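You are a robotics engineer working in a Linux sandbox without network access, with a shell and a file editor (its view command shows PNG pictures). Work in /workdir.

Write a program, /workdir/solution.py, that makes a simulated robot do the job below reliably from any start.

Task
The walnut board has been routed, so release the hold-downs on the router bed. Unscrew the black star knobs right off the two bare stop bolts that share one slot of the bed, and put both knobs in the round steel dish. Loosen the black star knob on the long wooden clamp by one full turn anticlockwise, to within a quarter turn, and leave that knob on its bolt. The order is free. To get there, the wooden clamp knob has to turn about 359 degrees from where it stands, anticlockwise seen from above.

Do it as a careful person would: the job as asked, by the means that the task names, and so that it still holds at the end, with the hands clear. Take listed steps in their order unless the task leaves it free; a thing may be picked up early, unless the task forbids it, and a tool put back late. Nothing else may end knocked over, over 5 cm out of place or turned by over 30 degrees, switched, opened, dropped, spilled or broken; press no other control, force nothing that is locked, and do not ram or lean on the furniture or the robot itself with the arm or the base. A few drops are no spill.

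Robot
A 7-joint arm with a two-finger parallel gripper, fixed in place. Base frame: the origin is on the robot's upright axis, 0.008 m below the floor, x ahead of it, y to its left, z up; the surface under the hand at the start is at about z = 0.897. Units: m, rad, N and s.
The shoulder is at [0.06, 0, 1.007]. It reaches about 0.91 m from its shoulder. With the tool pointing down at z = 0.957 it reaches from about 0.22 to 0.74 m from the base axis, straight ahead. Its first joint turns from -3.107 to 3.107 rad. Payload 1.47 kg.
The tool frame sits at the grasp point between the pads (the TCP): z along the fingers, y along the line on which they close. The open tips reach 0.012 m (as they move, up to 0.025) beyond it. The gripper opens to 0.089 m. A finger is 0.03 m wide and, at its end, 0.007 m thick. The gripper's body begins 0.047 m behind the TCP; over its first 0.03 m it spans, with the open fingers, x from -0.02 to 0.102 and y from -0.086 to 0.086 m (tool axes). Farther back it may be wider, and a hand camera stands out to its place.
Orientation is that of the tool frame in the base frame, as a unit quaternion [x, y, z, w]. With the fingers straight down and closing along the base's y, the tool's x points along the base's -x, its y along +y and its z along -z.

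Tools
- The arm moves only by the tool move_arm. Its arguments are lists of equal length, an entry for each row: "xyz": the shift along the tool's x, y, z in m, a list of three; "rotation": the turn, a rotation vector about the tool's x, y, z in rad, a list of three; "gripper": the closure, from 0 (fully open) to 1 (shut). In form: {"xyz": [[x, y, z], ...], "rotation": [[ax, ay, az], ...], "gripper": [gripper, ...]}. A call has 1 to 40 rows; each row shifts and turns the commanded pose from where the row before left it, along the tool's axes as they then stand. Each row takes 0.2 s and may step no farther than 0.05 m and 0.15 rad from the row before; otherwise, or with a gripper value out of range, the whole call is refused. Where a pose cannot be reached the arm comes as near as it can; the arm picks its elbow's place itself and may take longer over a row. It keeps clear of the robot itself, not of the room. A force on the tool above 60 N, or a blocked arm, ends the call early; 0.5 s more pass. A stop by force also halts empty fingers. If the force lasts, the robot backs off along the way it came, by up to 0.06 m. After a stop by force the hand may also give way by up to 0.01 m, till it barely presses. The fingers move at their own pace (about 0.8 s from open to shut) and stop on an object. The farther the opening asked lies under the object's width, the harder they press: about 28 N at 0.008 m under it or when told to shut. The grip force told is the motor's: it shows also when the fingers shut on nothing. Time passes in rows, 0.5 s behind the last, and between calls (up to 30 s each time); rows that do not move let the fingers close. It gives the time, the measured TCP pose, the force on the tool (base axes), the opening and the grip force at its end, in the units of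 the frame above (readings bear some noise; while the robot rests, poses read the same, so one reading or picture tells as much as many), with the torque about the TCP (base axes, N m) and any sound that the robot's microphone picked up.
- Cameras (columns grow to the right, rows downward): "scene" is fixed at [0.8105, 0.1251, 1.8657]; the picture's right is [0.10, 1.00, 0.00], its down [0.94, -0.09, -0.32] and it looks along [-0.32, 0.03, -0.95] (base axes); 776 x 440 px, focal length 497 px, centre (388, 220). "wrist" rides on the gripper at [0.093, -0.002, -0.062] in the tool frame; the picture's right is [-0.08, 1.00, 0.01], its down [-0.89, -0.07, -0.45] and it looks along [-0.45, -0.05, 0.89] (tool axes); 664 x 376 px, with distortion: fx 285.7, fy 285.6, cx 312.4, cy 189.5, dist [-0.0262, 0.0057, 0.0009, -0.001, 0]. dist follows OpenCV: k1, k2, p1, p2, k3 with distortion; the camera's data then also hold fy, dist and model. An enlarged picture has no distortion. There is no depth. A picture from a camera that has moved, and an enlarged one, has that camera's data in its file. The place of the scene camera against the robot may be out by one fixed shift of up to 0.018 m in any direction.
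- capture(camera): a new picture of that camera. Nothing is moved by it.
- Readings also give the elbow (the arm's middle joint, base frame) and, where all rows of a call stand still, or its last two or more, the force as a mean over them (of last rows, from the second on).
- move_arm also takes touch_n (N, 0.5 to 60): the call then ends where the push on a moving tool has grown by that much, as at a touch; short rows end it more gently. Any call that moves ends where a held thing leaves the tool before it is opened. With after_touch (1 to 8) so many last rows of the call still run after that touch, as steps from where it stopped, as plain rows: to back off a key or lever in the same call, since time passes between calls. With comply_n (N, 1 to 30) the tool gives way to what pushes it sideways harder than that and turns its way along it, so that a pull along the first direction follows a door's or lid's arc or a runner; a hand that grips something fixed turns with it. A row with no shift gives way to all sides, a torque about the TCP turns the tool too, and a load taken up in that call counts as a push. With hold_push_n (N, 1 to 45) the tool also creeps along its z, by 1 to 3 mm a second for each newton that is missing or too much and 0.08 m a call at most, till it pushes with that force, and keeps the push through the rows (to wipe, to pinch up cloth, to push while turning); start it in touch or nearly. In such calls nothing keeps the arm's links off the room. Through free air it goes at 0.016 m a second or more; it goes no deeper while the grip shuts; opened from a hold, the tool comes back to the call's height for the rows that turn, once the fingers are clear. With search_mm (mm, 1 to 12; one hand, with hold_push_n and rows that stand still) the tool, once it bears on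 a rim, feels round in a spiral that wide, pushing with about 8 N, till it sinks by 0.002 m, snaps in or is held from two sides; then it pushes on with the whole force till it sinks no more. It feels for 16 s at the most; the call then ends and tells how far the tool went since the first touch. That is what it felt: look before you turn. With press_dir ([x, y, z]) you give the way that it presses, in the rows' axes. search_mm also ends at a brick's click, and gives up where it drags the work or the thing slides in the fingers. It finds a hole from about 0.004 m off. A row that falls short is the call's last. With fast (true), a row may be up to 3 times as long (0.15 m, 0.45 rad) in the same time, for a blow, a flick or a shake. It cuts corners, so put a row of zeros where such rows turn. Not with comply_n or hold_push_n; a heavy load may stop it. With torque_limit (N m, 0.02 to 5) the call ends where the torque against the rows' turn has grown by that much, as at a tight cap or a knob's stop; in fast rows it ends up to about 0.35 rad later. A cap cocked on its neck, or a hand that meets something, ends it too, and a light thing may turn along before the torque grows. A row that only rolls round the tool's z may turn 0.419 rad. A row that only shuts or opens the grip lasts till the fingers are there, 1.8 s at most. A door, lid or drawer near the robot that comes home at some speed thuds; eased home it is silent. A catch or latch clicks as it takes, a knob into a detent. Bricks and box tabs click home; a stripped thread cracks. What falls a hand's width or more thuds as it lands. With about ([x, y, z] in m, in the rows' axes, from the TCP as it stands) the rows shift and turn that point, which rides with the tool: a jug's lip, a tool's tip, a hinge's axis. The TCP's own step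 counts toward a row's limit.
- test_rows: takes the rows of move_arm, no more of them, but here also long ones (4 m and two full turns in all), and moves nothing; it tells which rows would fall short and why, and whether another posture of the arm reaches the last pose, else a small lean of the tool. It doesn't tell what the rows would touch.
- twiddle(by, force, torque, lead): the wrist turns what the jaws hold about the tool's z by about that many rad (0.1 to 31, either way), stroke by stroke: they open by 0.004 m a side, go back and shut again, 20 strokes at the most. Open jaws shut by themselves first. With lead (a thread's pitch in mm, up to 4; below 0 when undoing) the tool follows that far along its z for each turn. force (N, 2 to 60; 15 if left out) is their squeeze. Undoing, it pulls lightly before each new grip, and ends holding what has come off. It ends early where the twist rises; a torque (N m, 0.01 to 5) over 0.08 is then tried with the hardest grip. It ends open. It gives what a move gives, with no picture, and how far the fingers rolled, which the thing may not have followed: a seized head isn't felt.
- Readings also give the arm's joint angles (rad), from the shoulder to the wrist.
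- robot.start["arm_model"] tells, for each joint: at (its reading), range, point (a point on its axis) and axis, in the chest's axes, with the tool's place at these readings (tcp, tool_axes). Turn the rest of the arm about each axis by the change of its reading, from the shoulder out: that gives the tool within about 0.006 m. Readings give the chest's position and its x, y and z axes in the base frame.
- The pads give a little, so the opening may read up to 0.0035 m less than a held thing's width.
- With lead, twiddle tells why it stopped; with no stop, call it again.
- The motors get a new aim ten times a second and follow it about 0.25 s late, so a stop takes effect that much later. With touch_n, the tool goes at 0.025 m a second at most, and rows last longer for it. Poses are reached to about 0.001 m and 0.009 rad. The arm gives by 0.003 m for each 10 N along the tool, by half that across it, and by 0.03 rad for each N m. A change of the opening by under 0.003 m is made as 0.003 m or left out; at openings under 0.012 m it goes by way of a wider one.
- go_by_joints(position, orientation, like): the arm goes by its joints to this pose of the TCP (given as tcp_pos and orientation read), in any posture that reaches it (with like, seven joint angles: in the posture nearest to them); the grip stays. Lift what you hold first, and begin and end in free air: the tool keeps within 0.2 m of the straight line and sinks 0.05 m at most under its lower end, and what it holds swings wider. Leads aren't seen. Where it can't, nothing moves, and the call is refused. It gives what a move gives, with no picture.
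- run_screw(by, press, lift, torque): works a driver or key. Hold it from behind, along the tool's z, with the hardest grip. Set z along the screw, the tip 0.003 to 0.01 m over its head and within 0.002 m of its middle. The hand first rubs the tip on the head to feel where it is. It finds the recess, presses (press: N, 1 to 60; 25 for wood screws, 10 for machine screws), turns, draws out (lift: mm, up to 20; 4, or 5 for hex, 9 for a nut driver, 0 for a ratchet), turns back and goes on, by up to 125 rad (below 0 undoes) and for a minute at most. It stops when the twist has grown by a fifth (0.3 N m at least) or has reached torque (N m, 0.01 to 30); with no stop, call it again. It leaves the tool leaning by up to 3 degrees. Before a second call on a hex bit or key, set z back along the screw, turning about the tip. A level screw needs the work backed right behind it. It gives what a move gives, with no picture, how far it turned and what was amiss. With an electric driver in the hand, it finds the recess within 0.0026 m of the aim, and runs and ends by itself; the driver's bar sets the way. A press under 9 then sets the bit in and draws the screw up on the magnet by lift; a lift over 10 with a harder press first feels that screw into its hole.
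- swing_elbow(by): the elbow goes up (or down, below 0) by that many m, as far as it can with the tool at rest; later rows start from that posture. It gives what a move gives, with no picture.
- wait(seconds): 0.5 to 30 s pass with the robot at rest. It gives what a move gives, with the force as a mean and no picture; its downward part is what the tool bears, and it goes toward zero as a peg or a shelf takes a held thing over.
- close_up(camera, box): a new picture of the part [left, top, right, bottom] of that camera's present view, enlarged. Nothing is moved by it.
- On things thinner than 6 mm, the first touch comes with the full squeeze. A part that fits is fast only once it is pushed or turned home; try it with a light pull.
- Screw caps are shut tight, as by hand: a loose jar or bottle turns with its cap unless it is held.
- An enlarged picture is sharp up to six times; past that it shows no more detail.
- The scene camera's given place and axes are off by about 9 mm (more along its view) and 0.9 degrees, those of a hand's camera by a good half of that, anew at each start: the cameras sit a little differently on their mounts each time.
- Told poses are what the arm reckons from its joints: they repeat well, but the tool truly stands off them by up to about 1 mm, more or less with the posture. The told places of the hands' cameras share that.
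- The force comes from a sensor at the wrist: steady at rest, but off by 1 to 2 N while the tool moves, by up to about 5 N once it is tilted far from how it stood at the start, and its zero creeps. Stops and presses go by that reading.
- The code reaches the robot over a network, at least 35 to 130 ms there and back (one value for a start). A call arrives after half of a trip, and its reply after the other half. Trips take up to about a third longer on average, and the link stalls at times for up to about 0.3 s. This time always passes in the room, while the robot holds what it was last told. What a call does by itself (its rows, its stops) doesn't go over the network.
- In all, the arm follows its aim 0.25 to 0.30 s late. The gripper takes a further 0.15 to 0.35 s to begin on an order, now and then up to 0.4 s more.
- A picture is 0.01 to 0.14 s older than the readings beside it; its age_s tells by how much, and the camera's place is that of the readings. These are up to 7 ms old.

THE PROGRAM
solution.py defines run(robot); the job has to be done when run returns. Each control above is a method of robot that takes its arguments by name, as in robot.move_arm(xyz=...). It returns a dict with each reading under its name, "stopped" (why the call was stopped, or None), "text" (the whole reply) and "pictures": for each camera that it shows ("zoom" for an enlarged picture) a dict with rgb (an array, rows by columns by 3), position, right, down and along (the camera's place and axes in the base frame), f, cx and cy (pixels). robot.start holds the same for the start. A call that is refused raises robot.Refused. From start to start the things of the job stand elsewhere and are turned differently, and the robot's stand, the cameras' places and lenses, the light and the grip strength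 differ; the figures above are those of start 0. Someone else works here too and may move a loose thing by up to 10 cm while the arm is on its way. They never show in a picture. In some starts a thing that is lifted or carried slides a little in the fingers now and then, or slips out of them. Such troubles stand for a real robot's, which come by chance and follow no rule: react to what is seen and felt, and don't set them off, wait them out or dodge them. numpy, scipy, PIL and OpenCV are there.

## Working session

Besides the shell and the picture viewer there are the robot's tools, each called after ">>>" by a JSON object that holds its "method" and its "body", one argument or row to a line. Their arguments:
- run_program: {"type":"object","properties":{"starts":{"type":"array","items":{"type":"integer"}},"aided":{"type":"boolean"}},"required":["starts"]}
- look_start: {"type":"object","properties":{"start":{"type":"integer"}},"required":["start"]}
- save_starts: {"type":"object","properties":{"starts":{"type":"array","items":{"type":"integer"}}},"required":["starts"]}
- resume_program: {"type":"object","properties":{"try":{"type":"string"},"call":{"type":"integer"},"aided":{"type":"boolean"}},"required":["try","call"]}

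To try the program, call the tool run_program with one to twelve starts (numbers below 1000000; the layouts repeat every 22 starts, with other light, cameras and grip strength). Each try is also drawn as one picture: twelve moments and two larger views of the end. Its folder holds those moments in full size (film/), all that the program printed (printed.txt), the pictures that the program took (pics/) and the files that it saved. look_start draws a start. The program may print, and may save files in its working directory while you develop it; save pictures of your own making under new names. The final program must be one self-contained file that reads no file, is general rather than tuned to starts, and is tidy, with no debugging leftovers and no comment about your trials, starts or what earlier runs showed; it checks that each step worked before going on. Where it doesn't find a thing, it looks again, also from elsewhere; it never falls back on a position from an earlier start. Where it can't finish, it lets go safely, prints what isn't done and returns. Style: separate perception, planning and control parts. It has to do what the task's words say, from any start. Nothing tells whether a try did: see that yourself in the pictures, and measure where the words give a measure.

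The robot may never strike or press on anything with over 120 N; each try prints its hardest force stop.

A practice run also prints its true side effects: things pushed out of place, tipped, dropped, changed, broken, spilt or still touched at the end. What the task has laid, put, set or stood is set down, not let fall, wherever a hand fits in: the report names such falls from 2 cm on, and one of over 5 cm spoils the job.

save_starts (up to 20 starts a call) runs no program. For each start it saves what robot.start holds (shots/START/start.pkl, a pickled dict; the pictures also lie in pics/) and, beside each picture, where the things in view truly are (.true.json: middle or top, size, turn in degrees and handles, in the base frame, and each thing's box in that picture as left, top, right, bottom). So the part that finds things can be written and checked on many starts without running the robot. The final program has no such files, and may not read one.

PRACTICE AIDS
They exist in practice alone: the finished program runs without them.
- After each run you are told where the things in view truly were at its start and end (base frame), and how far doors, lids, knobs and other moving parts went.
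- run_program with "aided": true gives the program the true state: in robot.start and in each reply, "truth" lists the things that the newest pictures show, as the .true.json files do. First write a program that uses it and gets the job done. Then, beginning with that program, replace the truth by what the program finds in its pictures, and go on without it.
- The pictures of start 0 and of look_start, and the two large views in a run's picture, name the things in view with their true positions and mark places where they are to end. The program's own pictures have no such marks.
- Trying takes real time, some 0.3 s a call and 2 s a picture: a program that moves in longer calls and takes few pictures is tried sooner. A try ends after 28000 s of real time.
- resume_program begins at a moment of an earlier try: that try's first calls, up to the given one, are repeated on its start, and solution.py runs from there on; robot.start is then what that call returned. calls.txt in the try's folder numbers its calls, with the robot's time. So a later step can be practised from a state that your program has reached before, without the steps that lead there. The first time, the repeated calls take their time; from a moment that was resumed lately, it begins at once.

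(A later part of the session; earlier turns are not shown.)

>>> {"method": "run_program", "body": {
  "starts": [48,54,56,49]
}}

```text
start 48: the program ran to its end; ended at 594 s after 315 calls; force stops 0; side effects: none; picture: runs/015_start48/film.png
truly, at the start (base frame, m): front stop bolt middle [0.547, 0.179, 0.814], slid to -0.4188 (shut -0.426, open 0.891); knob dish middle [0.61, -0.02, 0.826], turned -166.0 degrees; rear stop bolt middle [0.644, 0.263, 0.814], slid to -0.577 (shut -0.713, open 0.604); wooden clamp knob middle [0.475, 0.492, 0.865], turned to -129.2 degrees (shut -180.0, open 1800.0); front stop knob middle [0.547, 0.18, 0.832], turned -49.0 degrees; lid middle [0.763, -0.205, 1.026], turned -128.0 degrees; mineral spirits middle [0.763, -0.205, 0.92], turned -128.0 degrees; rear stop knob middle [0.645, 0.263, 0.832], turned -49.0 degrees; brush cup middle [0.822, 0.128, 0.854], turned -132.0 degrees; seat slat middle [0.836, 0.018, 0.812], turned 25.0 degrees; seat slat middle [0.891, -0.043, 0.823], turned 42.0 degrees; seat slat middle [0.887, -0.043, 0.812], turned 39.0 degrees; spiral bit middle [0.884, -0.163, 0.813], turned -93.0 degrees
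truly, at the end (base frame, m): front stop bolt middle [0.547, 0.179, 0.814], slid to -0.4189 (shut -0.426, open 0.891); knob dish middle [0.61, -0.02, 0.826], turned -166.0 degrees; rear stop bolt middle [0.643, 0.263, 0.814], slid to -0.5774 (shut -0.713, open 0.604); wooden clamp knob middle [0.475, 0.492, 0.867], turned to 230.6 degrees (shut -180.0, open 1800.0); rear stop knob middle [0.622, -0.044, 0.831], turned 13.0 degrees; front stop knob middle [0.598, 0.006, 0.831], turned -16.0 degrees; lid middle [0.763, -0.205, 1.026], turned -128.0 degrees; mineral spirits middle [0.763, -0.205, 0.92], turned -128.0 degrees; seat slat middle [0.836, 0.018, 0.812], turned 25.0 degrees; brush cup middle [0.822, 0.128, 0.854], turned -132.0 degrees; seat slat middle [0.891, -0.043, 0.823], turned 42.0 degrees; seat slat middle [0.887, -0.043, 0.812], turned 39.0 degrees; spiral bit middle [0.884, -0.163, 0.813], turned -93.0 degrees; eraser middle [0.902, 0.179, 0.812], turned -45.0 degrees; surfacing bit middle [0.947, -0.281, 0.842], turned 33.0 degrees
truly, parts that move: front stop bolt slides from -426 (shut) to 891 (open) mm: -418.8 at the start, -420.4 to -417.5 on the way, -418.9 at the end; rear stop bolt slides from -713 (shut) to 604 (open) mm: -577 at the start, -578.8 to -576.6 on the way, -577.4 at the end; wooden clamp knob turns from -180 (shut) to 1800 (open) degrees: -129.2 at the start, -129.2 to 230.7 on the way, 230.6 at the end; primary mouse button slides from 0 (shut) to 1 (open) mm: -0 at the start, -0 to -0 on the way, -0 at the end; jog wheel turns from 0 (shut) to 360 (open) degrees: 0 at the start, 0 to 0 on the way, 0 at the end; secondary mouse button slides from 0 (shut) to 1 (open) mm: -0 at the start, -0 to -0 on the way, -0 at the end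; step selector dial turns from -35 (shut) to 35 (open) degrees: 0 at the start, 0 to 0 on the way, 0 at the end; axis selector dial turns from -45 (shut) to 45 (open) degrees: -15 at the start, -15 to -15 on the way, -15 at the end
Done: the clamp is loosened by one turn and both stop knobs are in the dish.

start 54: the program ran to its end; ended at 703 s after 418 calls; force stops 0; side effects: none; picture: runs/015_start54/film.png
truly, at the start (base frame, m): knob dish middle [0.049, -0.425, 0.943], turned 31.0 degrees; rear stop bolt middle [0.35, -0.605, 0.929], slid to -0.6653 (shut -0.822, open 0.696); wooden clamp knob middle [0.624, -0.426, 0.988], turned to -126.6 degrees (shut -180.0, open 1800.0); jog wheel middle [0.594, -0.277, 0.973], turned to 0.0 degrees (shut 0.0, open 360.0); primary mouse button middle [0.462, -0.134, 0.944], slid to -0.0 (shut 0.0, open 0.002); scroll wheel middle [0.452, -0.126, 0.944], turned to 0.0 degrees (shut 0.0, open 360.0); secondary mouse button middle [0.442, -0.117, 0.944], slid to -0.0 (shut 0.0, open 0.002); step selector dial middle [0.628, -0.339, 0.973], turned to 0.0 degrees (shut -35.0, open 35.0); computer mouse middle [0.471, -0.104, 0.939], turned -130.0 degrees; axis selector dial middle [0.653, -0.315, 0.973], turned to -15.0 degrees (shut -45.0, open 45.0); jog pendant middle [0.634, -0.32, 0.941], turned -137.0 degrees; emergency stop button middle [0.673, -0.361, 0.982], slid to 0.0 (shut 0.0, open 0.005); wooden clamp arm middle [0.638, -0.449, 0.939], turned to 0.0 degrees (shut 0.0, open 80.0); brass setting block middle [0.719, -0.272, 0.931], turned -142.0 degrees; front stop knob middle [0.26, -0.488, 0.949], turned -142.0 degrees; rear stop knob middle [0.35, -0.606, 0.949], turned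 -142.0 degrees
truly, at the end (base frame, m): front stop bolt middle [0.259, -0.49, 0.929], slid to -0.4827 (shut -0.491, open 1.027); knob dish middle [0.049, -0.425, 0.943], turned 31.0 degrees; rear stop bolt middle [0.35, -0.606, 0.929], slid to -0.6652 (shut -0.822, open 0.696); wooden clamp knob middle [0.624, -0.426, 0.989], turned to 232.8 degrees (shut -180.0, open 1800.0); rear stop knob middle [0.02, -0.424, 0.949], turned -71.0 degrees; front stop knob middle [0.08, -0.428, 0.949], turned -99.0 degrees; mineral spirits middle [0.079, -0.648, 1.051], turned 9.0 degrees; lid middle [0.079, -0.648, 1.173], turned 9.0 degrees; seat slat middle [-0.006, -0.769, 0.927], turned -51.0 degrees
truly, parts that move: rear stop bolt slides from -822 (shut) to 696 (open) mm: -665.3 at the start, -666.3 to -664.6 on the way, -665.2 at the end; wooden clamp knob turns from -180 (shut) to 1800 (open) degrees: -126.6 at the start, -126.6 to 232.8 on the way, 232.8 at the end; jog wheel turns from 0 (shut) to 360 (open) degrees: 0 at the start, 0 to 0 on the way, 0 at the end; primary mouse button slides from 0 (shut) to 2 (open) mm: -0 at the start, -0 to -0 on the way, -0 at the end; scroll wheel turns from 0 (shut) to 360 (open) degrees: 0 at the start, 0 to 0 on the way, 0 at the end; secondary mouse button slides from 0 (shut) to 2 (open) mm: -0 at the start, -0 to -0 on the way, -0 at the end; step selector dial turns from -35 (shut) to 35 (open) degrees: 0 at the start, 0 to 0 on the way, 0 at the end; axis selector dial turns from -45 (shut) to 45 (open) degrees: -15 at the start, -15 to -15 on the way, -15 at the end
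Done: the clamp is loosened by one turn and both stop knobs are in the dish.

start 56: the program ran to its end; ended at 611 s after 326 calls; force stops 0; side effects: front stop/cap tipped; rear stop/cap tipped; front stop/cap on the floor; parts dish on the floor; parts dish was pushed out of place; parts dish was dropped, not set down; picture: runs/015_start56/film.png
truly, at the start (base frame, m): front stop bolt middle [0.434, 0.046, 0.835], slid to -0.4384 (shut -0.446, open 0.932); knob dish middle [0.298, -0.127, 0.85], turned 48.0 degrees; rear stop bolt middle [0.568, 0.055, 0.835], slid to -0.604 (shut -0.746, open 0.632); wooden clamp knob middle [0.574, 0.352, 0.889], turned to -128.0 degrees (shut -180.0, open 1800.0); jog wheel middle [0.447, 0.406, 0.876], turned to 0.0 degrees (shut 0.0, open 360.0); step selector dial middle [0.511, 0.399, 0.876], turned to 0.0 degrees (shut -35.0, open 35.0); front stop knob middle [0.434, 0.047, 0.854], turned -86.0 degrees; axis selector dial middle [0.506, 0.431, 0.876], turned to -15.0 degrees (shut -45.0, open 45.0); emergency stop button middle [0.551, 0.422, 0.884], slid to 0.0 (shut 0.0, open 0.004); jog pendant middle [0.5, 0.414, 0.847], turned -81.0 degrees; secondary mouse button middle [0.22, 0.344, 0.849], slid to -0.0 (shut 0.0, open 0.001); primary mouse button middle [0.233, 0.365, 0.849], slid to -0.0 (shut 0.0, open 0.001); wooden clamp arm middle [0.599, 0.351, 0.845], turned to 0.0 degrees (shut 0.0, open 80.0); computer mouse middle [0.204, 0.368, 0.845], turned -30.0 degrees; rear stop knob middle [0.569, 0.054, 0.854], turned -86.0 degrees; brass setting block middle [0.508, 0.502, 0.838], turned -86.0 degrees
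truly, at the end (base frame, m): front stop bolt middle [0.432, 0.046, 0.835], slid to -0.4402 (shut -0.446, open 0.932); knob dish middle [-0.517, -0.273, 0.012], turned -167.0 degrees; rear stop bolt middle [0.567, 0.055, 0.835], slid to -0.6048 (shut -0.746, open 0.632); wooden clamp knob middle [0.574, 0.352, 0.89], turned to 231.8 degrees (shut -180.0, open 1800.0); lid middle [0.49, -0.169, 1.058], turned 50.0 degrees; mineral spirits middle [0.49, -0.169, 0.946], turned 50.0 degrees
truly, parts that move: front stop bolt slides from -446 (shut) to 932 (open) mm: -438.4 at the start, -440.4 to -436.4 on the way, -440.2 at the end; rear stop bolt slides from -746 (shut) to 632 (open) mm: -604 at the start, -605.5 to -602.2 on the way, -604.8 at the end; wooden clamp knob turns from -180 (shut) to 1800 (open) degrees: -128 at the start, -128 to 231.8 on the way, 231.8 at the end; jog wheel turns from 0 (shut) to 360 (open) degrees: 0 at the start, 0 to 0 on the way, 0 at the end; step selector dial turns from -35 (shut) to 35 (open) degrees: 0 at the start, 0 to 0 on the way, 0 at the end; axis selector dial turns from -45 (shut) to 45 (open) degrees: -15 at the start, -15 to -15 on the way, -15 at the end; emergency stop button slides from 0 (shut) to 4 (open) mm: 0 at the start, 0 to 0 on the way, 0 at the end; secondary mouse button slides from 0 (shut) to 1 (open) mm: -0 at the start, -0 to -0 on the way, -0 at the end
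Not done: putting the second stop knob in the dish: the dish was not found.

start 49: the program ran to its end; ended at 589 s after 317 calls; force stops 0; side effects: none; picture: runs/015_start49/film.png
truly, at the start (base frame, m): front stop bolt middle [0.503, 0.273, 0.833], slid to -0.4305 (shut -0.438, open 0.916); knob dish middle [0.585, 0.113, 0.844], turned -168.0 degrees; rear stop bolt middle [0.585, 0.376, 0.833], slid to -0.5932 (shut -0.733, open 0.621); wooden clamp knob middle [0.373, 0.577, 0.885], turned to -128.2 degrees (shut -180.0, open 1800.0); jog wheel middle [0.25, 0.52, 0.872], turned to 0.0 degrees (shut 0.0, open 360.0); front stop knob middle [0.502, 0.274, 0.851], turned -38.0 degrees; step selector dial middle [0.297, 0.562, 0.873], turned to 0.0 degrees (shut -35.0, open 35.0); computer mouse middle [0.13, 0.386, 0.842], turned -35.0 degrees; axis selector dial middle [0.27, 0.579, 0.873], turned to -15.0 degrees (shut -45.0, open 45.0); jog pendant middle [0.279, 0.564, 0.844], turned -33.0 degrees; emergency stop button middle [0.307, 0.606, 0.881], slid to 0.0 (shut 0.0, open 0.004); rear stop knob middle [0.586, 0.376, 0.851], turned -38.0 degrees; lid middle [0.708, 0.282, 1.051], turned 89.0 degrees; wooden clamp arm middle [0.39, 0.594, 0.842], turned to 0.0 degrees (shut 0.0, open 80.0); brass setting block middle [0.22, 0.627, 0.835], turned -38.0 degrees; mineral spirits middle [0.708, 0.282, 0.942], turned 89.0 degrees
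truly, at the end (base frame, m): front stop bolt middle [0.504, 0.273, 0.833], slid to -0.43 (shut -0.438, open 0.916); knob dish middle [0.585, 0.113, 0.844], turned -168.0 degrees; rear stop bolt middle [0.585, 0.376, 0.833], slid to -0.5933 (shut -0.733, open 0.621); wooden clamp knob middle [0.373, 0.576, 0.887], turned to 232.1 degrees (shut -180.0, open 1800.0); rear stop knob middle [0.601, 0.092, 0.85], turned 27.0 degrees; front stop knob middle [0.566, 0.134, 0.85], turned 34.0 degrees; glue bottle middle [0.605, -0.055, 0.909], turned -36.0 degrees; brush cup middle [0.757, -0.01, 0.873], turned 179.0 degrees; mineral spirits middle [0.708, 0.282, 0.942], turned 89.0 degrees; lid middle [0.708, 0.282, 1.051], turned 89.0 degrees; seat slat middle [0.854, 0.168, 0.831], turned 60.0 degrees; seat slat middle [0.925, 0.108, 0.842], turned 55.0 degrees; seat slat middle [0.921, 0.107, 0.831], turned 52.0 degrees; eraser middle [0.798, 0.343, 0.831], turned -24.0 degrees; spiral bit middle [0.932, -0.093, 0.831], turned 30.0 degrees
truly, parts that move: front stop bolt slides from -438 (shut) to 916 (open) mm: -430.5 at the start, -431.4 to -429.1 on the way, -430 at the end; rear stop bolt slides from -733 (shut) to 621 (open) mm: -593.2 at the start, -594 to -591.9 on the way, -593.3 at the end; wooden clamp knob turns from -180 (shut) to 1800 (open) degrees: -128.2 at the start, -128.2 to 232.2 on the way, 232.1 at the end; jog wheel turns from 0 (shut) to 360 (open) degrees: 0 at the start, 0 to 0 on the way, 0 at the end; step selector dial turns from -35 (shut) to 35 (open) degrees: 0 at the start, 0 to 0 on the way, 0 at the end; axis selector dial turns from -45 (shut) to 45 (open) degrees: -15 at the start, -15 to -15 on the way, -15 at the end; emergency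 stop button slides from 0 (shut) to 4 (open) mm: 0 at the start, 0 to 0 on the way, 0 at the end; wooden clamp arm turns from 0 (shut) to 80 (open) degrees: 0 at the start, 0 to 0 on the way, 0 at the end
Done: the clamp is loosened by one turn and both stop knobs are in the dish.
```

```bash
cd /workdir; ls runs | tail -8; ls runs/015_start56 | head -20; grep -v ' follow True' runs/015_start56/log.txt | cut -c1-250 | tail -120
```

```text
011_start48
012_start48
013_start48
014_start48
015_start48
015_start49
015_start54
015_start56
calls.txt
film
film.png
log.txt
pics
printed.txt
solution.py
36 reconcile 0.77[0.4385 0.0467 0.8665 R25.5 ph24] 0.79[0.4310 0.0478 0.8665 R25.4 ph24] 0.75[0.4305 0.0486 0.8665 R25.5 ph23] 0.77[0.4356 0.0507 0.8665 R25.7 ph24] 0.80[0.4356 0.0454 0.8665 R25.6 ph24] 
36 calibrate None [0.4345 0.0459 0.8589 R25.6 ph24] [0.5684 0.0565 0.8609 R25.6 ph-3] [0.5713 0.3519 0.9017 R25.6 ph24] [0.2971 -0.1283 0.8659 R71.4 ph0] [-0.0013, -0.0001, 0.0077, 0.0044, 0.0035, 0.0043]
36 plan_sector S(19,169,0) 
54 reconcile 0.74[0.5775 0.3543 0.9017 R24.3 ph21] 0.73[0.5703 0.3524 0.9017 R24.2 ph21] 0.75[0.5666 0.3530 0.9017 R23.2 ph22] 0.78[0.5727 0.3591 0.9017 R23.4 ph22] 0.74[0.5772 0.3537 0.9017 R23.8 ph21] 
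54 measure [0.5742 0.3518 0.8930 R25.6 ph21] 
54 plan_sector S(45,143,0) 
64 stroke [0.5742 0.3518 0.8933 R25.6 ph81] 
67 release_and_check [0.5742 0.3518 0.8933 R25.6 ph81] 
75 stroke [0.5742 0.3518 0.8935 R25.6 ph141] 
78 release_and_check [0.5742 0.3518 0.8935 R25.6 ph142] 
87 stroke [0.5742 0.3518 0.8937 R25.6 ph202] 
90 release_and_check [0.5742 0.3518 0.8937 R25.6 ph201] 
98 stroke [0.5742 0.3518 0.8939 R25.6 ph261] 
100 release_and_check [0.5742 0.3518 0.8939 R25.6 ph262] 
109 stroke [0.5742 0.3518 0.8942 R25.6 ph322] 
112 release_and_check [0.5742 0.3518 0.8942 R25.6 ph323] 
120 stroke [0.5742 0.3518 0.8944 R25.6 ph381] 
123 release_and_check [0.5742 0.3518 0.8944 R25.6 ph381] 
123 turn_knob [0.5742 0.3518 0.8944 R25.6 ph381] 
123 loosen_clamp None 
129 spot_dishes 0.68[0.2971 -0.1291 0.8659 R72.2 ph0] 
132 spot_dishes 0.68[0.2971 -0.1263 0.8659 R71.9 ph0] 
132 find_dish None 
132 plan_sector S(2,152,0) 
148 reconcile 0.77[0.4342 0.0459 0.8589 R25.6 ph24] 0.79[0.4342 0.0457 0.8589 R25.5 ph24] 0.76[0.4345 0.0457 0.8589 R25.6 ph24] 0.77[0.4345 0.0456 0.8589 R25.9 ph24] 0.81[0.4345 0.0457 0.8589 R25.5 ph24] 
148 measure [0.4344 0.0458 0.8590 R25.6 ph24] 
148 plan_sector S(2,152,0) 
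159 stroke [0.4344 0.0458 0.8595 R25.6 ph168] 
162 comes_off False 
165 release_and_check [0.4344 0.0458 0.8595 R25.6 ph168] 
178 stroke [0.4344 0.0458 0.8601 R25.6 ph312] 
180 comes_off False 
183 release_and_check [0.4344 0.0458 0.8601 R25.6 ph310] 
196 stroke [0.4344 0.0458 0.8606 R25.6 ph454] 
199 comes_off False 
202 release_and_check [0.4344 0.0458 0.8606 R25.6 ph456] 
215 stroke [0.4344 0.0458 0.8612 R25.6 ph600] 
218 comes_off False 
220 release_and_check [0.4344 0.0458 0.8612 R25.6 ph599] 
233 stroke [0.4344 0.0458 0.8617 R25.6 ph743] 
236 comes_off False 
238 release_and_check [0.4344 0.0458 0.8617 R25.6 ph744] 
251 stroke [0.4344 0.0458 0.8623 R25.6 ph888] 
254 comes_off False 
258 release_and_check [0.4344 0.0458 0.8623 R25.6 ph887] 
271 stroke [0.4344 0.0458 0.8629 R25.6 ph1031] 
274 comes_off False 
276 release_and_check [0.4344 0.0458 0.8629 R25.6 ph1031] 
290 stroke [0.4344 0.0458 0.8634 R25.6 ph1175] 
292 comes_off False 
295 release_and_check [0.4344 0.0458 0.8634 R25.6 ph1174] 
308 stroke [0.4344 0.0458 0.8640 R25.6 ph1318] 
310 comes_off False 
313 release_and_check [0.4344 0.0458 0.8640 R25.6 ph1318] 
326 stroke [0.4344 0.0458 0.8645 R25.6 ph1462] 
328 comes_off False 
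331 release_and_check [0.4344 0.0458 0.8645 R25.6 ph1462] 
344 stroke [0.4344 0.0458 0.8651 R25.6 ph1606] 
346 comes_off True 
346 turn_knob [0.4344 0.0458 0.8651 R25.6 ph1606] 
349 take hold 
352 spot_dishes 0.53[0.2978 -0.1250 0.8721 R68.8 ph0] 
352 dish_is_in_place True 
357 follow False p[0.3118, -0.1012, 0.8662] e[0.0, 0.0, 0.0] h57 l-0 F[-0.7, 0.0, 0.9] T0.0 w0.0496/0.0364 ff27.9 j[-0.93, -0.661, 0.592, 2.847, 0.443, 0.913, -1.724] {'step': 0.003, 'touch_n': 3} stopped in row 21: the force on the tool changed by a
360 set_down None 
362 spot_dishes 0.67[0.2970 -0.1258 0.8721 R69.1 ph0] 
365 spot_dishes 0.68[0.2982 -0.1258 0.8721 R69.8 ph0] 
365 find_dish None 
366 spot_loose_knobs 0.73[0.3149 -0.0995 0.8577 R26.3 ph39 tip180] 0.72[0.3149 -0.0995 0.8577 R26.3 ph3] 0.52[0.3151 -0.1001 0.8577 R25.9 ph292 tip29] 
366 inspect_dish None [0.2975 -0.1260 0.8717 R69.7 ph0] stowed [0.3149 -0.0995 0.8577 R26.3 ph39 tip180]
366 plan_sector S(1,151,0) 
384 reconcile 0.77[0.5695 0.0551 0.8609 R25.3 ph68] 0.76[0.5676 0.0551 0.8609 R25.2 ph67] 0.79[0.5668 0.0554 0.8609 R25.1 ph67] 0.78[0.5684 0.0562 0.8609 R25.4 ph68] 0.80[0.5689 0.0546 0.8609 R25.1 ph67] 
384 measure [0.5683 0.0547 0.8591 R25.6 ph67] 
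384 plan_sector S(1,151,0) 
395 stroke [0.5683 0.0547 0.8596 R25.6 ph205] 
397 comes_off False 
400 release_and_check [0.5683 0.0547 0.8596 R25.6 ph205] 
413 stroke [0.5683 0.0547 0.8601 R25.6 ph349] 
415 comes_off False 
418 release_and_check [0.5683 0.0547 0.8601 R25.6 ph349] 
430 stroke [0.5683 0.0547 0.8607 R25.6 ph493] 
433 comes_off False 
435 release_and_check [0.5683 0.0547 0.8607 R25.6 ph492] 
449 stroke [0.5683 0.0547 0.8612 R25.6 ph636] 
451 comes_off False 
454 release_and_check [0.5683 0.0547 0.8612 R25.6 ph636] 
467 stroke [0.5683 0.0547 0.8618 R25.6 ph780] 
469 comes_off False 
472 release_and_check [0.5683 0.0547 0.8618 R25.6 ph780] 
485 stroke [0.5683 0.0547 0.8624 R25.6 ph924] 
487 comes_off False 
490 release_and_check [0.5683 0.0547 0.8624 R25.6 ph925] 
502 stroke [0.5683 0.0547 0.8629 R25.6 ph1069] 
505 comes_off False 
508 release_and_check [0.5683 0.0547 0.8629 R25.6 ph1068] 
521 stroke [0.5683 0.0547 0.8635 R25.6 ph1212] 
523 comes_off False 
526 release_and_check [0.5683 0.0547 0.8635 R25.6 ph1212] 
538 stroke [0.5683 0.0547 0.8640 R25.6 ph1356] 
541 comes_off False 
543 release_and_check [0.5683 0.0547 0.8640 R25.6 ph1357] 
556 stroke [0.5683 0.0547 0.8646 R25.6 ph1501] 
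559 comes_off False 
562 release_and_check [0.5683 0.0547 0.8646 R25.6 ph1501] 
574 stroke [0.5683 0.0547 0.8651 R25.6 ph1645] 
577 comes_off True 
577 turn_knob [0.5683 0.0547 0.8651 R25.6 ph1645] 
579 take hold 
584 spot_dishes 0.39[0.2983 -0.1260 0.8717 R69.1 ph0] 
584 dish_is_in_place True 
588 follow False p[0.2847, -0.1484, 0.8655] e[0.0, 0.0, 0.0] h57 l0 F[-0.2, -0.2, 0.5] T-0.01 w0.0492/0.0364 ff27.9 j[-2.758, 0.953, 2.157, 2.805, -0.833, 1.162, -0.915] {'step': 0.003, 'touch_n': 3} stopped in row 21: the force on the tool changed b
591 set_down None 
598 swing_to None p[0.2848, -0.1492, 0.9717] e[0.0, 0.0, 0.0] h57 l0 F[-0.2, -0.7, 0.5] T-0.01 w0.0888/0.0890 ff0.0 j[-0.555, -0.723, -0.024, 2.637, -0.017, 1.229, -1.567]   heard: thud, thud, thud, thud
600 spot_dishes  
602 spot_dishes  
605 spot_dishes  
607 spot_dishes  
607 find_dish TROUBLE the dish was not found
607 inspect_dish TROUBLE the dish was not found
611 let_go None 
```

```bash
cd /workdir; cat parts/0_head.py parts/1_perception.py
```

```text
"""Release the hold-downs on a router bed.

The star knobs of the two stop bolts are unscrewed and set down in the steel
dish, and the star knob of the wooden clamp is loosened by one turn.

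  Perception  matches the outlines of knobs and dish in pictures and places them in space.
  Planning    chooses hand poses that are within reach and clear of other things.
  Control     drives the arm and the cameras, and checks each step of the job.

Units are m, rad and N, in the robot's base frame.
"""
from dataclasses import dataclass, replace
from itertools import combinations, product

import cv2
import numpy as np
from scipy.spatial.transform import Rotation

DEG = np.pi / 180
TURN = 2 * np.pi
LOBE = TURN / 5
UP = np.array([0.0, 0.0, 1.0])


class Trouble(Exception):
    """A step did not work."""


def level(angle):
    """The level unit vector(s) at this angle from the base's x."""
    return np.stack([np.cos(angle), np.sin(angle), np.zeros_like(angle)], -1)


def bearing(vector):
    return float(np.arctan2(vector[1], vector[0]))


def span(vector):
    """The length of the vector(s) as seen from above."""
    return np.linalg.norm(vector[..., :2], axis=-1)


def wrap(angle, period=TURN):
    return (angle + period / 2) % period - period / 2


def spin(rotation_vector):
    return Rotation.from_rotvec(rotation_vector).as_matrix()


# ======================================================================
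# Perception
# ======================================================================

KNOB_RADII = (0.021, 0.033)
DISH_RADII = (0.056, 0.092)
KNOB_TOP = 0.25       # in radii above the middle of a knob's head
KNOB_FOOT = 0.66      # in radii below it
STOP_HEIGHT = 1.25    # of a stop knob's head over the bed, in radii
DISH_FLOOR = 0.31     # over the bed, as a share of the rim's height
DISH_ROOM = 0.88      # inside the wall, as a share of the rim's radius
RESTING_TIPS = np.array([0, 42, 90, 180]) * DEG    # the ways in which a loose knob can lie
FAIR_MATCH = 0.38     # the share of an outline that has to lie on edges of the picture
GOOD_MATCH = 0.47
CLOSE_ERRORS = (0.0004, 0.0012)    # of a close sighting, across and along its line of sight
MOUNT_ERRORS = (0.005, 0.008)      # of the hand camera's given place and axes


def knob_rings():
    """A five-lobed knob of radius 1 as a stack of rings, one lobe along x."""
    angles = np.arange(0, 360, 4) * DEG
    radii = np.cos(np.outer(angles, [0, 5, 10, 15])) @ [0.884, 0.142, -0.013, -0.013]
    star = level(angles) * radii[:, None]
    head = [(1, 0), (1, 0.08), (1, 0.16), (0.95, 0.22), (0.86, KNOB_TOP),
            (1, -0.08), (1, -0.16), (0.9, -KNOB_TOP)]
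    hub = [(0.36, -0.39), (0.34, -0.53), (0.325, -KNOB_FOOT)]
    return np.array([star * size + z * UP for size, z in head]
                    + [level(angles) * size + z * UP for size, z in hub])


KNOB = knob_rings()
STAR = KNOB[:1]
RIM = level(np.arange(0, 360, 4) * DEG)[None]


@dataclass
class Thing:
    """A knob (by the middle of its head) or the dish (by the middle of its rim)."""
    centre: np.ndarray
    radius: float
    phase: float = 0.0    # the bearing of a lobe; of the highest one on a tipped knob
    tip: float = 0.0      # how far the knob's axis is from upright

    def outline(self, rings):
        """The model's rings at this thing's size and attitude, about its centre."""
        return self.radius * rings @ (spin(self.phase * UP) @ spin([0, -self.tip, 0])).T

    @property
    def period(self):
        """The turn after which a knob looks the same again."""
        return LOBE if abs(np.sin(self.tip)) < 0.01 else TURN

    @property
    def foot_depth(self):
        """How far a knob reaches down below its centre."""
        return -self.outline(KNOB)[..., 2].min()


@dataclass
class Sighting:
    """A thing in one picture. Its distance is known only as a multiple of its radius."""
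    view: "View"
    thing: Thing
    score: float

    @property
    def ray(self):
        return (self.thing.centre - self.view.eye) / self.thing.radius

    def sized(self, radius):
        """The thing, placed where it has to be if this is its radius."""
        return replace(self.thing, centre=self.view.eye + radius * self.ray, radius=radius)


@dataclass
class Layout:
    stops: list           # the two stop knobs, the one nearer to the dish first
    clamp: Thing
    dish: Thing

    def corrected(self, shift, knob_radius):
        knobs = [replace(k, centre=k.centre + shift, radius=knob_radius) for k in (*self.stops, self.clamp)]
        return Layout(knobs[:2], knobs[2], replace(self.dish, centre=self.dish.centre + shift))

    def in_dish(self, knob):
        return span(knob.centre - self.dish.centre) < self.dish.radius - 0.01


class View:
    """A picture with its camera. `mount` corrects the camera's place and axes."""

    def __init__(self, picture, mount=np.zeros(6)):
        axes = np.array([picture[key] for key in ("right", "down", "along")], float)
        self.eye = np.asarray(picture["position"], float) + mount[:3] @ axes
        self.axes = axes @ spin(mount[3:] @ axes).T
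        self.rgb = np.asarray(picture["rgb"], np.float32)
        self.size = np.array(self.rgb.shape[1::-1])
        self.focal = np.array([picture["f"], picture.get("fy", picture["f"])])
        self.middle = np.array([picture["cx"], picture["cy"]])
        self.dist = picture.get("dist", np.zeros(5))

    def project(self, points):
        """The points' pixels, and which of them are in the picture."""
        local = (points - self.eye) @ self.axes.T
        depth = np.maximum(local[..., 2], 1e-3)
        x, y = local[..., 0] / depth, local[..., 1] / depth
        k1, k2, p1, p2, k3 = self.dist
        r2 = x * x + y * y
        gain = 1 + r2 * (k1 + r2 * (k2 + r2 * k3))
        bent = np.stack([x * gain + 2 * p1 * x * y + p2 * (r2 + 2 * x * x),
                         y * gain + 2 * p2 * x * y + p1 * (r2 + 2 * y * y)], -1)
        pixels = bent * self.focal + self.middle
        in_lens = r2 < 1.4 * np.sum((self.size / 2 / self.focal) ** 2)
        return pixels, in_lens & np.all((pixels >= 0) & (pixels <= self.size - 1), -1)

    def colours(self, points):
        """The colours seen at a 2-D array of points, and which of them are in the picture."""
        pixels, seen = self.project(points)
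        rgb = cv2.remap(self.rgb, pixels.astype(np.float32), None, cv2.INTER_LINEAR,
                        borderMode=cv2.BORDER_REPLICATE)
        return rgb, seen


def brightness(rgb):
    """Low on black plastic, high on wood."""
    return np.sqrt(rgb[..., 0] / 255)


def warmth(rgb):
    """Low on steel and other colourless things, high on wood, whether lit or shaded."""
    return np.log((rgb[..., 0] + 12) / (rgb[..., 2] + 12))


def level_grid(centre, half, cell):
    steps = np.arange(-int(half / cell), int(half / cell) + 1) * cell
    x, y = np.meshgrid(steps, steps)
    return centre + np.stack([x, y, np.zeros_like(x)], -1)


class EdgeMap:
    """A view's edges, laid out on a level plane, against which outlines are matched.

    An edge counts in full where the feature rises from the thing to its
    surroundings, and with the weight `reverse` where it falls.
    """
    DIRECTIONS = 32
    SAMPLES = 100

    def __init__(self, view, feature, centre, within, extent, cell, blur, reverse=0.0):
        self.view, self.cell = view, cell
        self.places = level_grid(centre, within, cell)
        self.allowed = span(self.places - centre) <= within
        rgb, seen = view.colours(level_grid(centre, within + extent, cell))
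        self.margin = (len(seen) - len(self.places)) // 2
        sigma = blur / cell
        dy, dx = np.gradient(cv2.GaussianBlur(feature(rgb), (0, 0), sigma) * 2.5 * sigma)
        seen = cv2.erode(seen.astype(np.uint8), np.ones((2 * int(2 * sigma) + 1,) * 2, np.uint8))
        slope = np.hypot(dx, dy)
        strength = 255 * seen * slope / np.hypot(slope, 0.12)
        degrees = np.round(np.arctan2(dy, dx) / DEG).astype(int)
        cosines = np.cos(np.arange(360) * DEG - np.arange(self.DIRECTIONS)[:, None] * TURN / self.DIRECTIONS)
        weights = cosines ** 8 * np.where(cosines > 0, 1, reverse)
        self.edges = [(strength * weight[degrees]).astype(np.uint8) for weight in weights]

    def silhouette(self, rings, thing):
        """Evenly spread cells of the thing's outline as it falls on the plane, and their normals."""
        eye = self.view.eye - thing.centre
        outline = thing.outline(rings)
        flat = eye[:2] + (outline[..., :2] - eye[:2]) * eye[2] / (eye[2] - outline[..., 2:])
        scale = 200 / np.abs(flat).max()
        mask = np.zeros((405, 405), np.uint8)
        for ring in flat:
            cv2.fillPoly(mask, [np.round(ring * scale + 202).astype(np.int32)], 1)
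        contour = max(cv2.findContours(mask, cv2.RETR_EXTERNAL, cv2.CHAIN_APPROX_NONE)[0], key=len)[:, 0]
        picks = np.linspace(0, len(contour), self.SAMPLES, endpoint=False).astype(int)
        dx, dy = (np.roll(contour, -6, axis=0) - np.roll(contour, 6, axis=0))[picks].T
        normals = np.round(np.arctan2(dx, -dy) / TURN * self.DIRECTIONS).astype(int)
        return np.round((contour[picks] - 202) / scale / self.cell).astype(int), normals

    def scores(self, rings, thing):
        """For each place, the share of the outline that runs along edges."""
        total = np.zeros(self.allowed.shape, np.uint16)
        cells, normals = self.silhouette(rings, thing)
        for (column, row), normal in zip(cells.clip(-self.margin, self.margin) + self.margin, normals):
            total += self.edges[normal][row:row + len(total), column:column + len(total)]
        return total * self.allowed / np.float32(255 * self.SAMPLES)

    def match(self, rings, guesses, count=1):
        """Try each guess at each place; the best sightings come first."""
        best = np.zeros(self.allowed.shape, np.float32)
        choice = np.zeros(best.shape, int)
        for index, guess in enumerate(guesses):
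            scores = self.scores(rings, guess)
            choice[scores > best] = index
            best = np.maximum(best, scores)
        found = []
        for _ in range(count):
            peak = np.unravel_index(best.argmax(), best.shape)
            thing = replace(guesses[choice[peak]], centre=self.places[peak].copy())
            found.append(Sighting(self.view, thing, float(best[peak])))
            best[span(self.places - thing.centre) < 0.025] = 0
        return found

    def polish(self, rings, thing, turns=(0,), tips=(0,)):
        """Improve a guess's size, attitude and place in ever smaller steps."""
        for step in (1, 0.5, 0.25, 0.125):
            guesses = [Thing(thing.centre, thing.radius * (1 + step * grow),
                             thing.phase + step * turn * DEG, thing.tip + step * tip * DEG)
                       for grow, turn, tip in product((0, -0.02, 0.02), turns, tips)]
            sighting = self.match(rings, guesses)[0]
            thing = sighting.thing
        return sighting


def best_first(sightings, least=0.0):
    return sorted((s for s in sightings if s.score > least), key=lambda s: -s.score)


def resized(thing, smallest, largest):
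    """The thing in sizes between these multiples of its own."""
    count = 1 + int(np.log(largest / smallest) / 0.035)
    return [replace(thing, radius=thing.radius * size) for size in np.geomspace(smallest, largest, count)]


def all_turns(knobs):
    return [replace(knob, phase=phase) for knob in knobs for phase in np.arange(0, knob.period, 8 * DEG)]


def spot_knobs(view, centre, within):
    """All upright knobs seen from afar around this point."""
    edges = EdgeMap(view, brightness, centre, within, 0.04, 0.0015, 0.0013)
    guesses = all_turns(Thing(centre, radius) for radius in np.geomspace(0.02, 0.038, 12))
    return best_first(edges.match(STAR, guesses, 8), FAIR_MATCH)


def spot_dishes(view, centre, within, radii=np.geomspace(0.055, 0.1, 24), least=FAIR_MATCH):
    """All round, colourless things of about the dish's size around this point."""
    edges = EdgeMap(view, warmth, centre, within, 0.11, 0.002, 0.002)
    rough = edges.match(RIM, [Thing(centre, radius) for radius in radii], 3)
    return best_first((EdgeMap(view, warmth, s.thing.centre, 0.005, 0.11, 0.0008, 0.0015).polish(RIM, s.thing)
                       for s in rough), least)


def fit_knobs(view, guesses, within, count=1):
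    """Up to `count` knobs in a close view, within this distance of where they are guessed to be."""
    def polish(rough):
        edges = EdgeMap(view, brightness, rough.centre, 0.003, 0.045, 0.00025, 0.0005, reverse=0.7)
        return edges.polish(KNOB, rough, (0, -3, 3), (0,) if rough.period == LOBE else (0, -8, 8))

    edges = EdgeMap(view, brightness, guesses[0].centre, within, 0.045, 0.0008, 0.001, reverse=0.7)
    return best_first((polish(s.thing) for s in edges.match(KNOB, guesses, count)), GOOD_MATCH)


def spot_loose_knobs(view, ground, within, radius):
    """All knobs of this radius that lie around a point of the ground, whichever way up."""
    lying = [Thing(ground + KNOB_FOOT * radius * UP, radius, tip=tip) for tip in RESTING_TIPS]
    return best_first(s for knob in lying for s in fit_knobs(view, all_turns(resized(knob, 0.93, 1.12)), within, 3))


def reconcile(views, sightings):
    """Sightings of one knob in all views, in that attitude among the sighted ones which suits them best."""
    options = [[fit for view in views for fit in fit_knobs(view, resized(s.thing, 0.9, 1.12), 0.025)]
               for s in sightings]
    return max(options, key=lambda fits: sum(fit.score for fit in fits), default=[])


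def sight_equations(sighting, across, along):
    """Weighted linear equations for a thing's centre and radius and for the camera's mount."""
    view, ray = sighting.view, sighting.ray
    lengthwise = np.outer(ray, ray) / (ray @ ray)
    weight = (np.eye(3) - lengthwise) / across + lengthwise / along
    swing = np.cross(ray * sighting.thing.radius, view.axes).T
    return weight @ np.column_stack([np.eye(3), -ray, -view.axes.T, swing]), weight @ view.eye


def locate(sightings, across, along, mount_error=(1e-6, 1e-6)):
    """The thing that explains these sightings, the mount's correction, and the worst misfit.

    `across` and `along` are a sighting's errors across and along its line of sight;
    `mount_error` is how far the camera's place and axes may be off.
    """
    rows, values = zip(*(sight_equations(s, across, along) for s in sightings))
    belief = np.hstack([np.zeros((6, 4)), np.diag(1 / np.repeat(mount_error, 3))])
    matrix, values = np.vstack([*rows, belief]), np.hstack([*values, np.zeros(6)])
    answer = np.linalg.lstsq(matrix, values, rcond=None)[0]
    first = sightings[0].thing
    phase = first.phase + np.mean([wrap(s.thing.phase - first.phase, first.period) for s in sightings])
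    thing = replace(first, centre=answer[:3], radius=answer[3], phase=phase)
    return thing, answer[4:], np.abs(matrix @ answer - values).max()


def gather(sightings, radii):
    """The things that far views from at least two places agree on, the surest first."""
    def agreed(group):
        thing, _, misfit = locate(group, 0.003, 0.025)
        alike = all(abs(wrap(s.thing.phase - thing.phase, LOBE)) < 10 * DEG for s in group)
        apart = all(span(a.view.eye - b.view.eye) > 0.04 for a, b in combinations(group, 2))
        return thing if alike and apart and misfit < 2.5 and radii[0] < thing.radius < radii[1] else None

    groups = []
    for pair in combinations(sightings, 2):
        if max(s.score for s in pair) > GOOD_MATCH and agreed(pair):
            group = list(pair)
            for other in sightings:
                if agreed(group + [other]):
                    group.append(other)
            groups.append(group)
    groups.sort(key=lambda group: -sum(s.score for s in group))
    return distinct(agreed(group) for group in groups)


def distinct(things):
    """The things, without those that stand where an earlier one does."""
    kept = []
    for thing in things:
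        if all(span(thing.centre - other.centre) > 1.2 * thing.radius for other in kept):
            kept.append(thing)
    return kept


def bed_height(stop):
    return stop.centre[2] - STOP_HEIGHT * stop.radius


def share_slot(views, a, b):
    """Whether two knobs stand equally high with a dark slot running from one to the other."""
    if abs(a.centre[2] - b.centre[2]) > 0.018:
        return False
    aside = level(bearing(b.centre - a.centre) + TURN / 4)
    line = a.centre + np.linspace(0.35, 0.65, 15)[:, None] * (b.centre - a.centre)
    points = line + np.linspace(-0.03, 0.03, 41)[:, None, None] * aside
    points[..., 2] = bed_height(a)
    for view in views:
        rgb, seen = view.colours(points)
        lanes = np.percentile(brightness(rgb), 75, axis=1)
        if seen.all() and lanes[12:29].min() < 0.65 * np.median(lanes):
            return True
    return False


def identify(views, knobs, dishes):
    """Give the things their roles, or None. The clamp's knob stands higher than the stops'."""
    for pair in combinations(knobs, 2):
        if dishes and share_slot(views, *pair):
            height = max(knob.centre[2] for knob in pair)
            raised = [knob for knob in knobs if 0.012 < knob.centre[2] - height < 0.08]
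            if raised:
                clamp = min(raised, key=lambda knob: span(knob.centre - pair[0].centre))
                stops = sorted(pair, key=lambda knob: span(knob.centre - dishes[0].centre))
                return Layout(stops, clamp, dishes[0])
    return None
```

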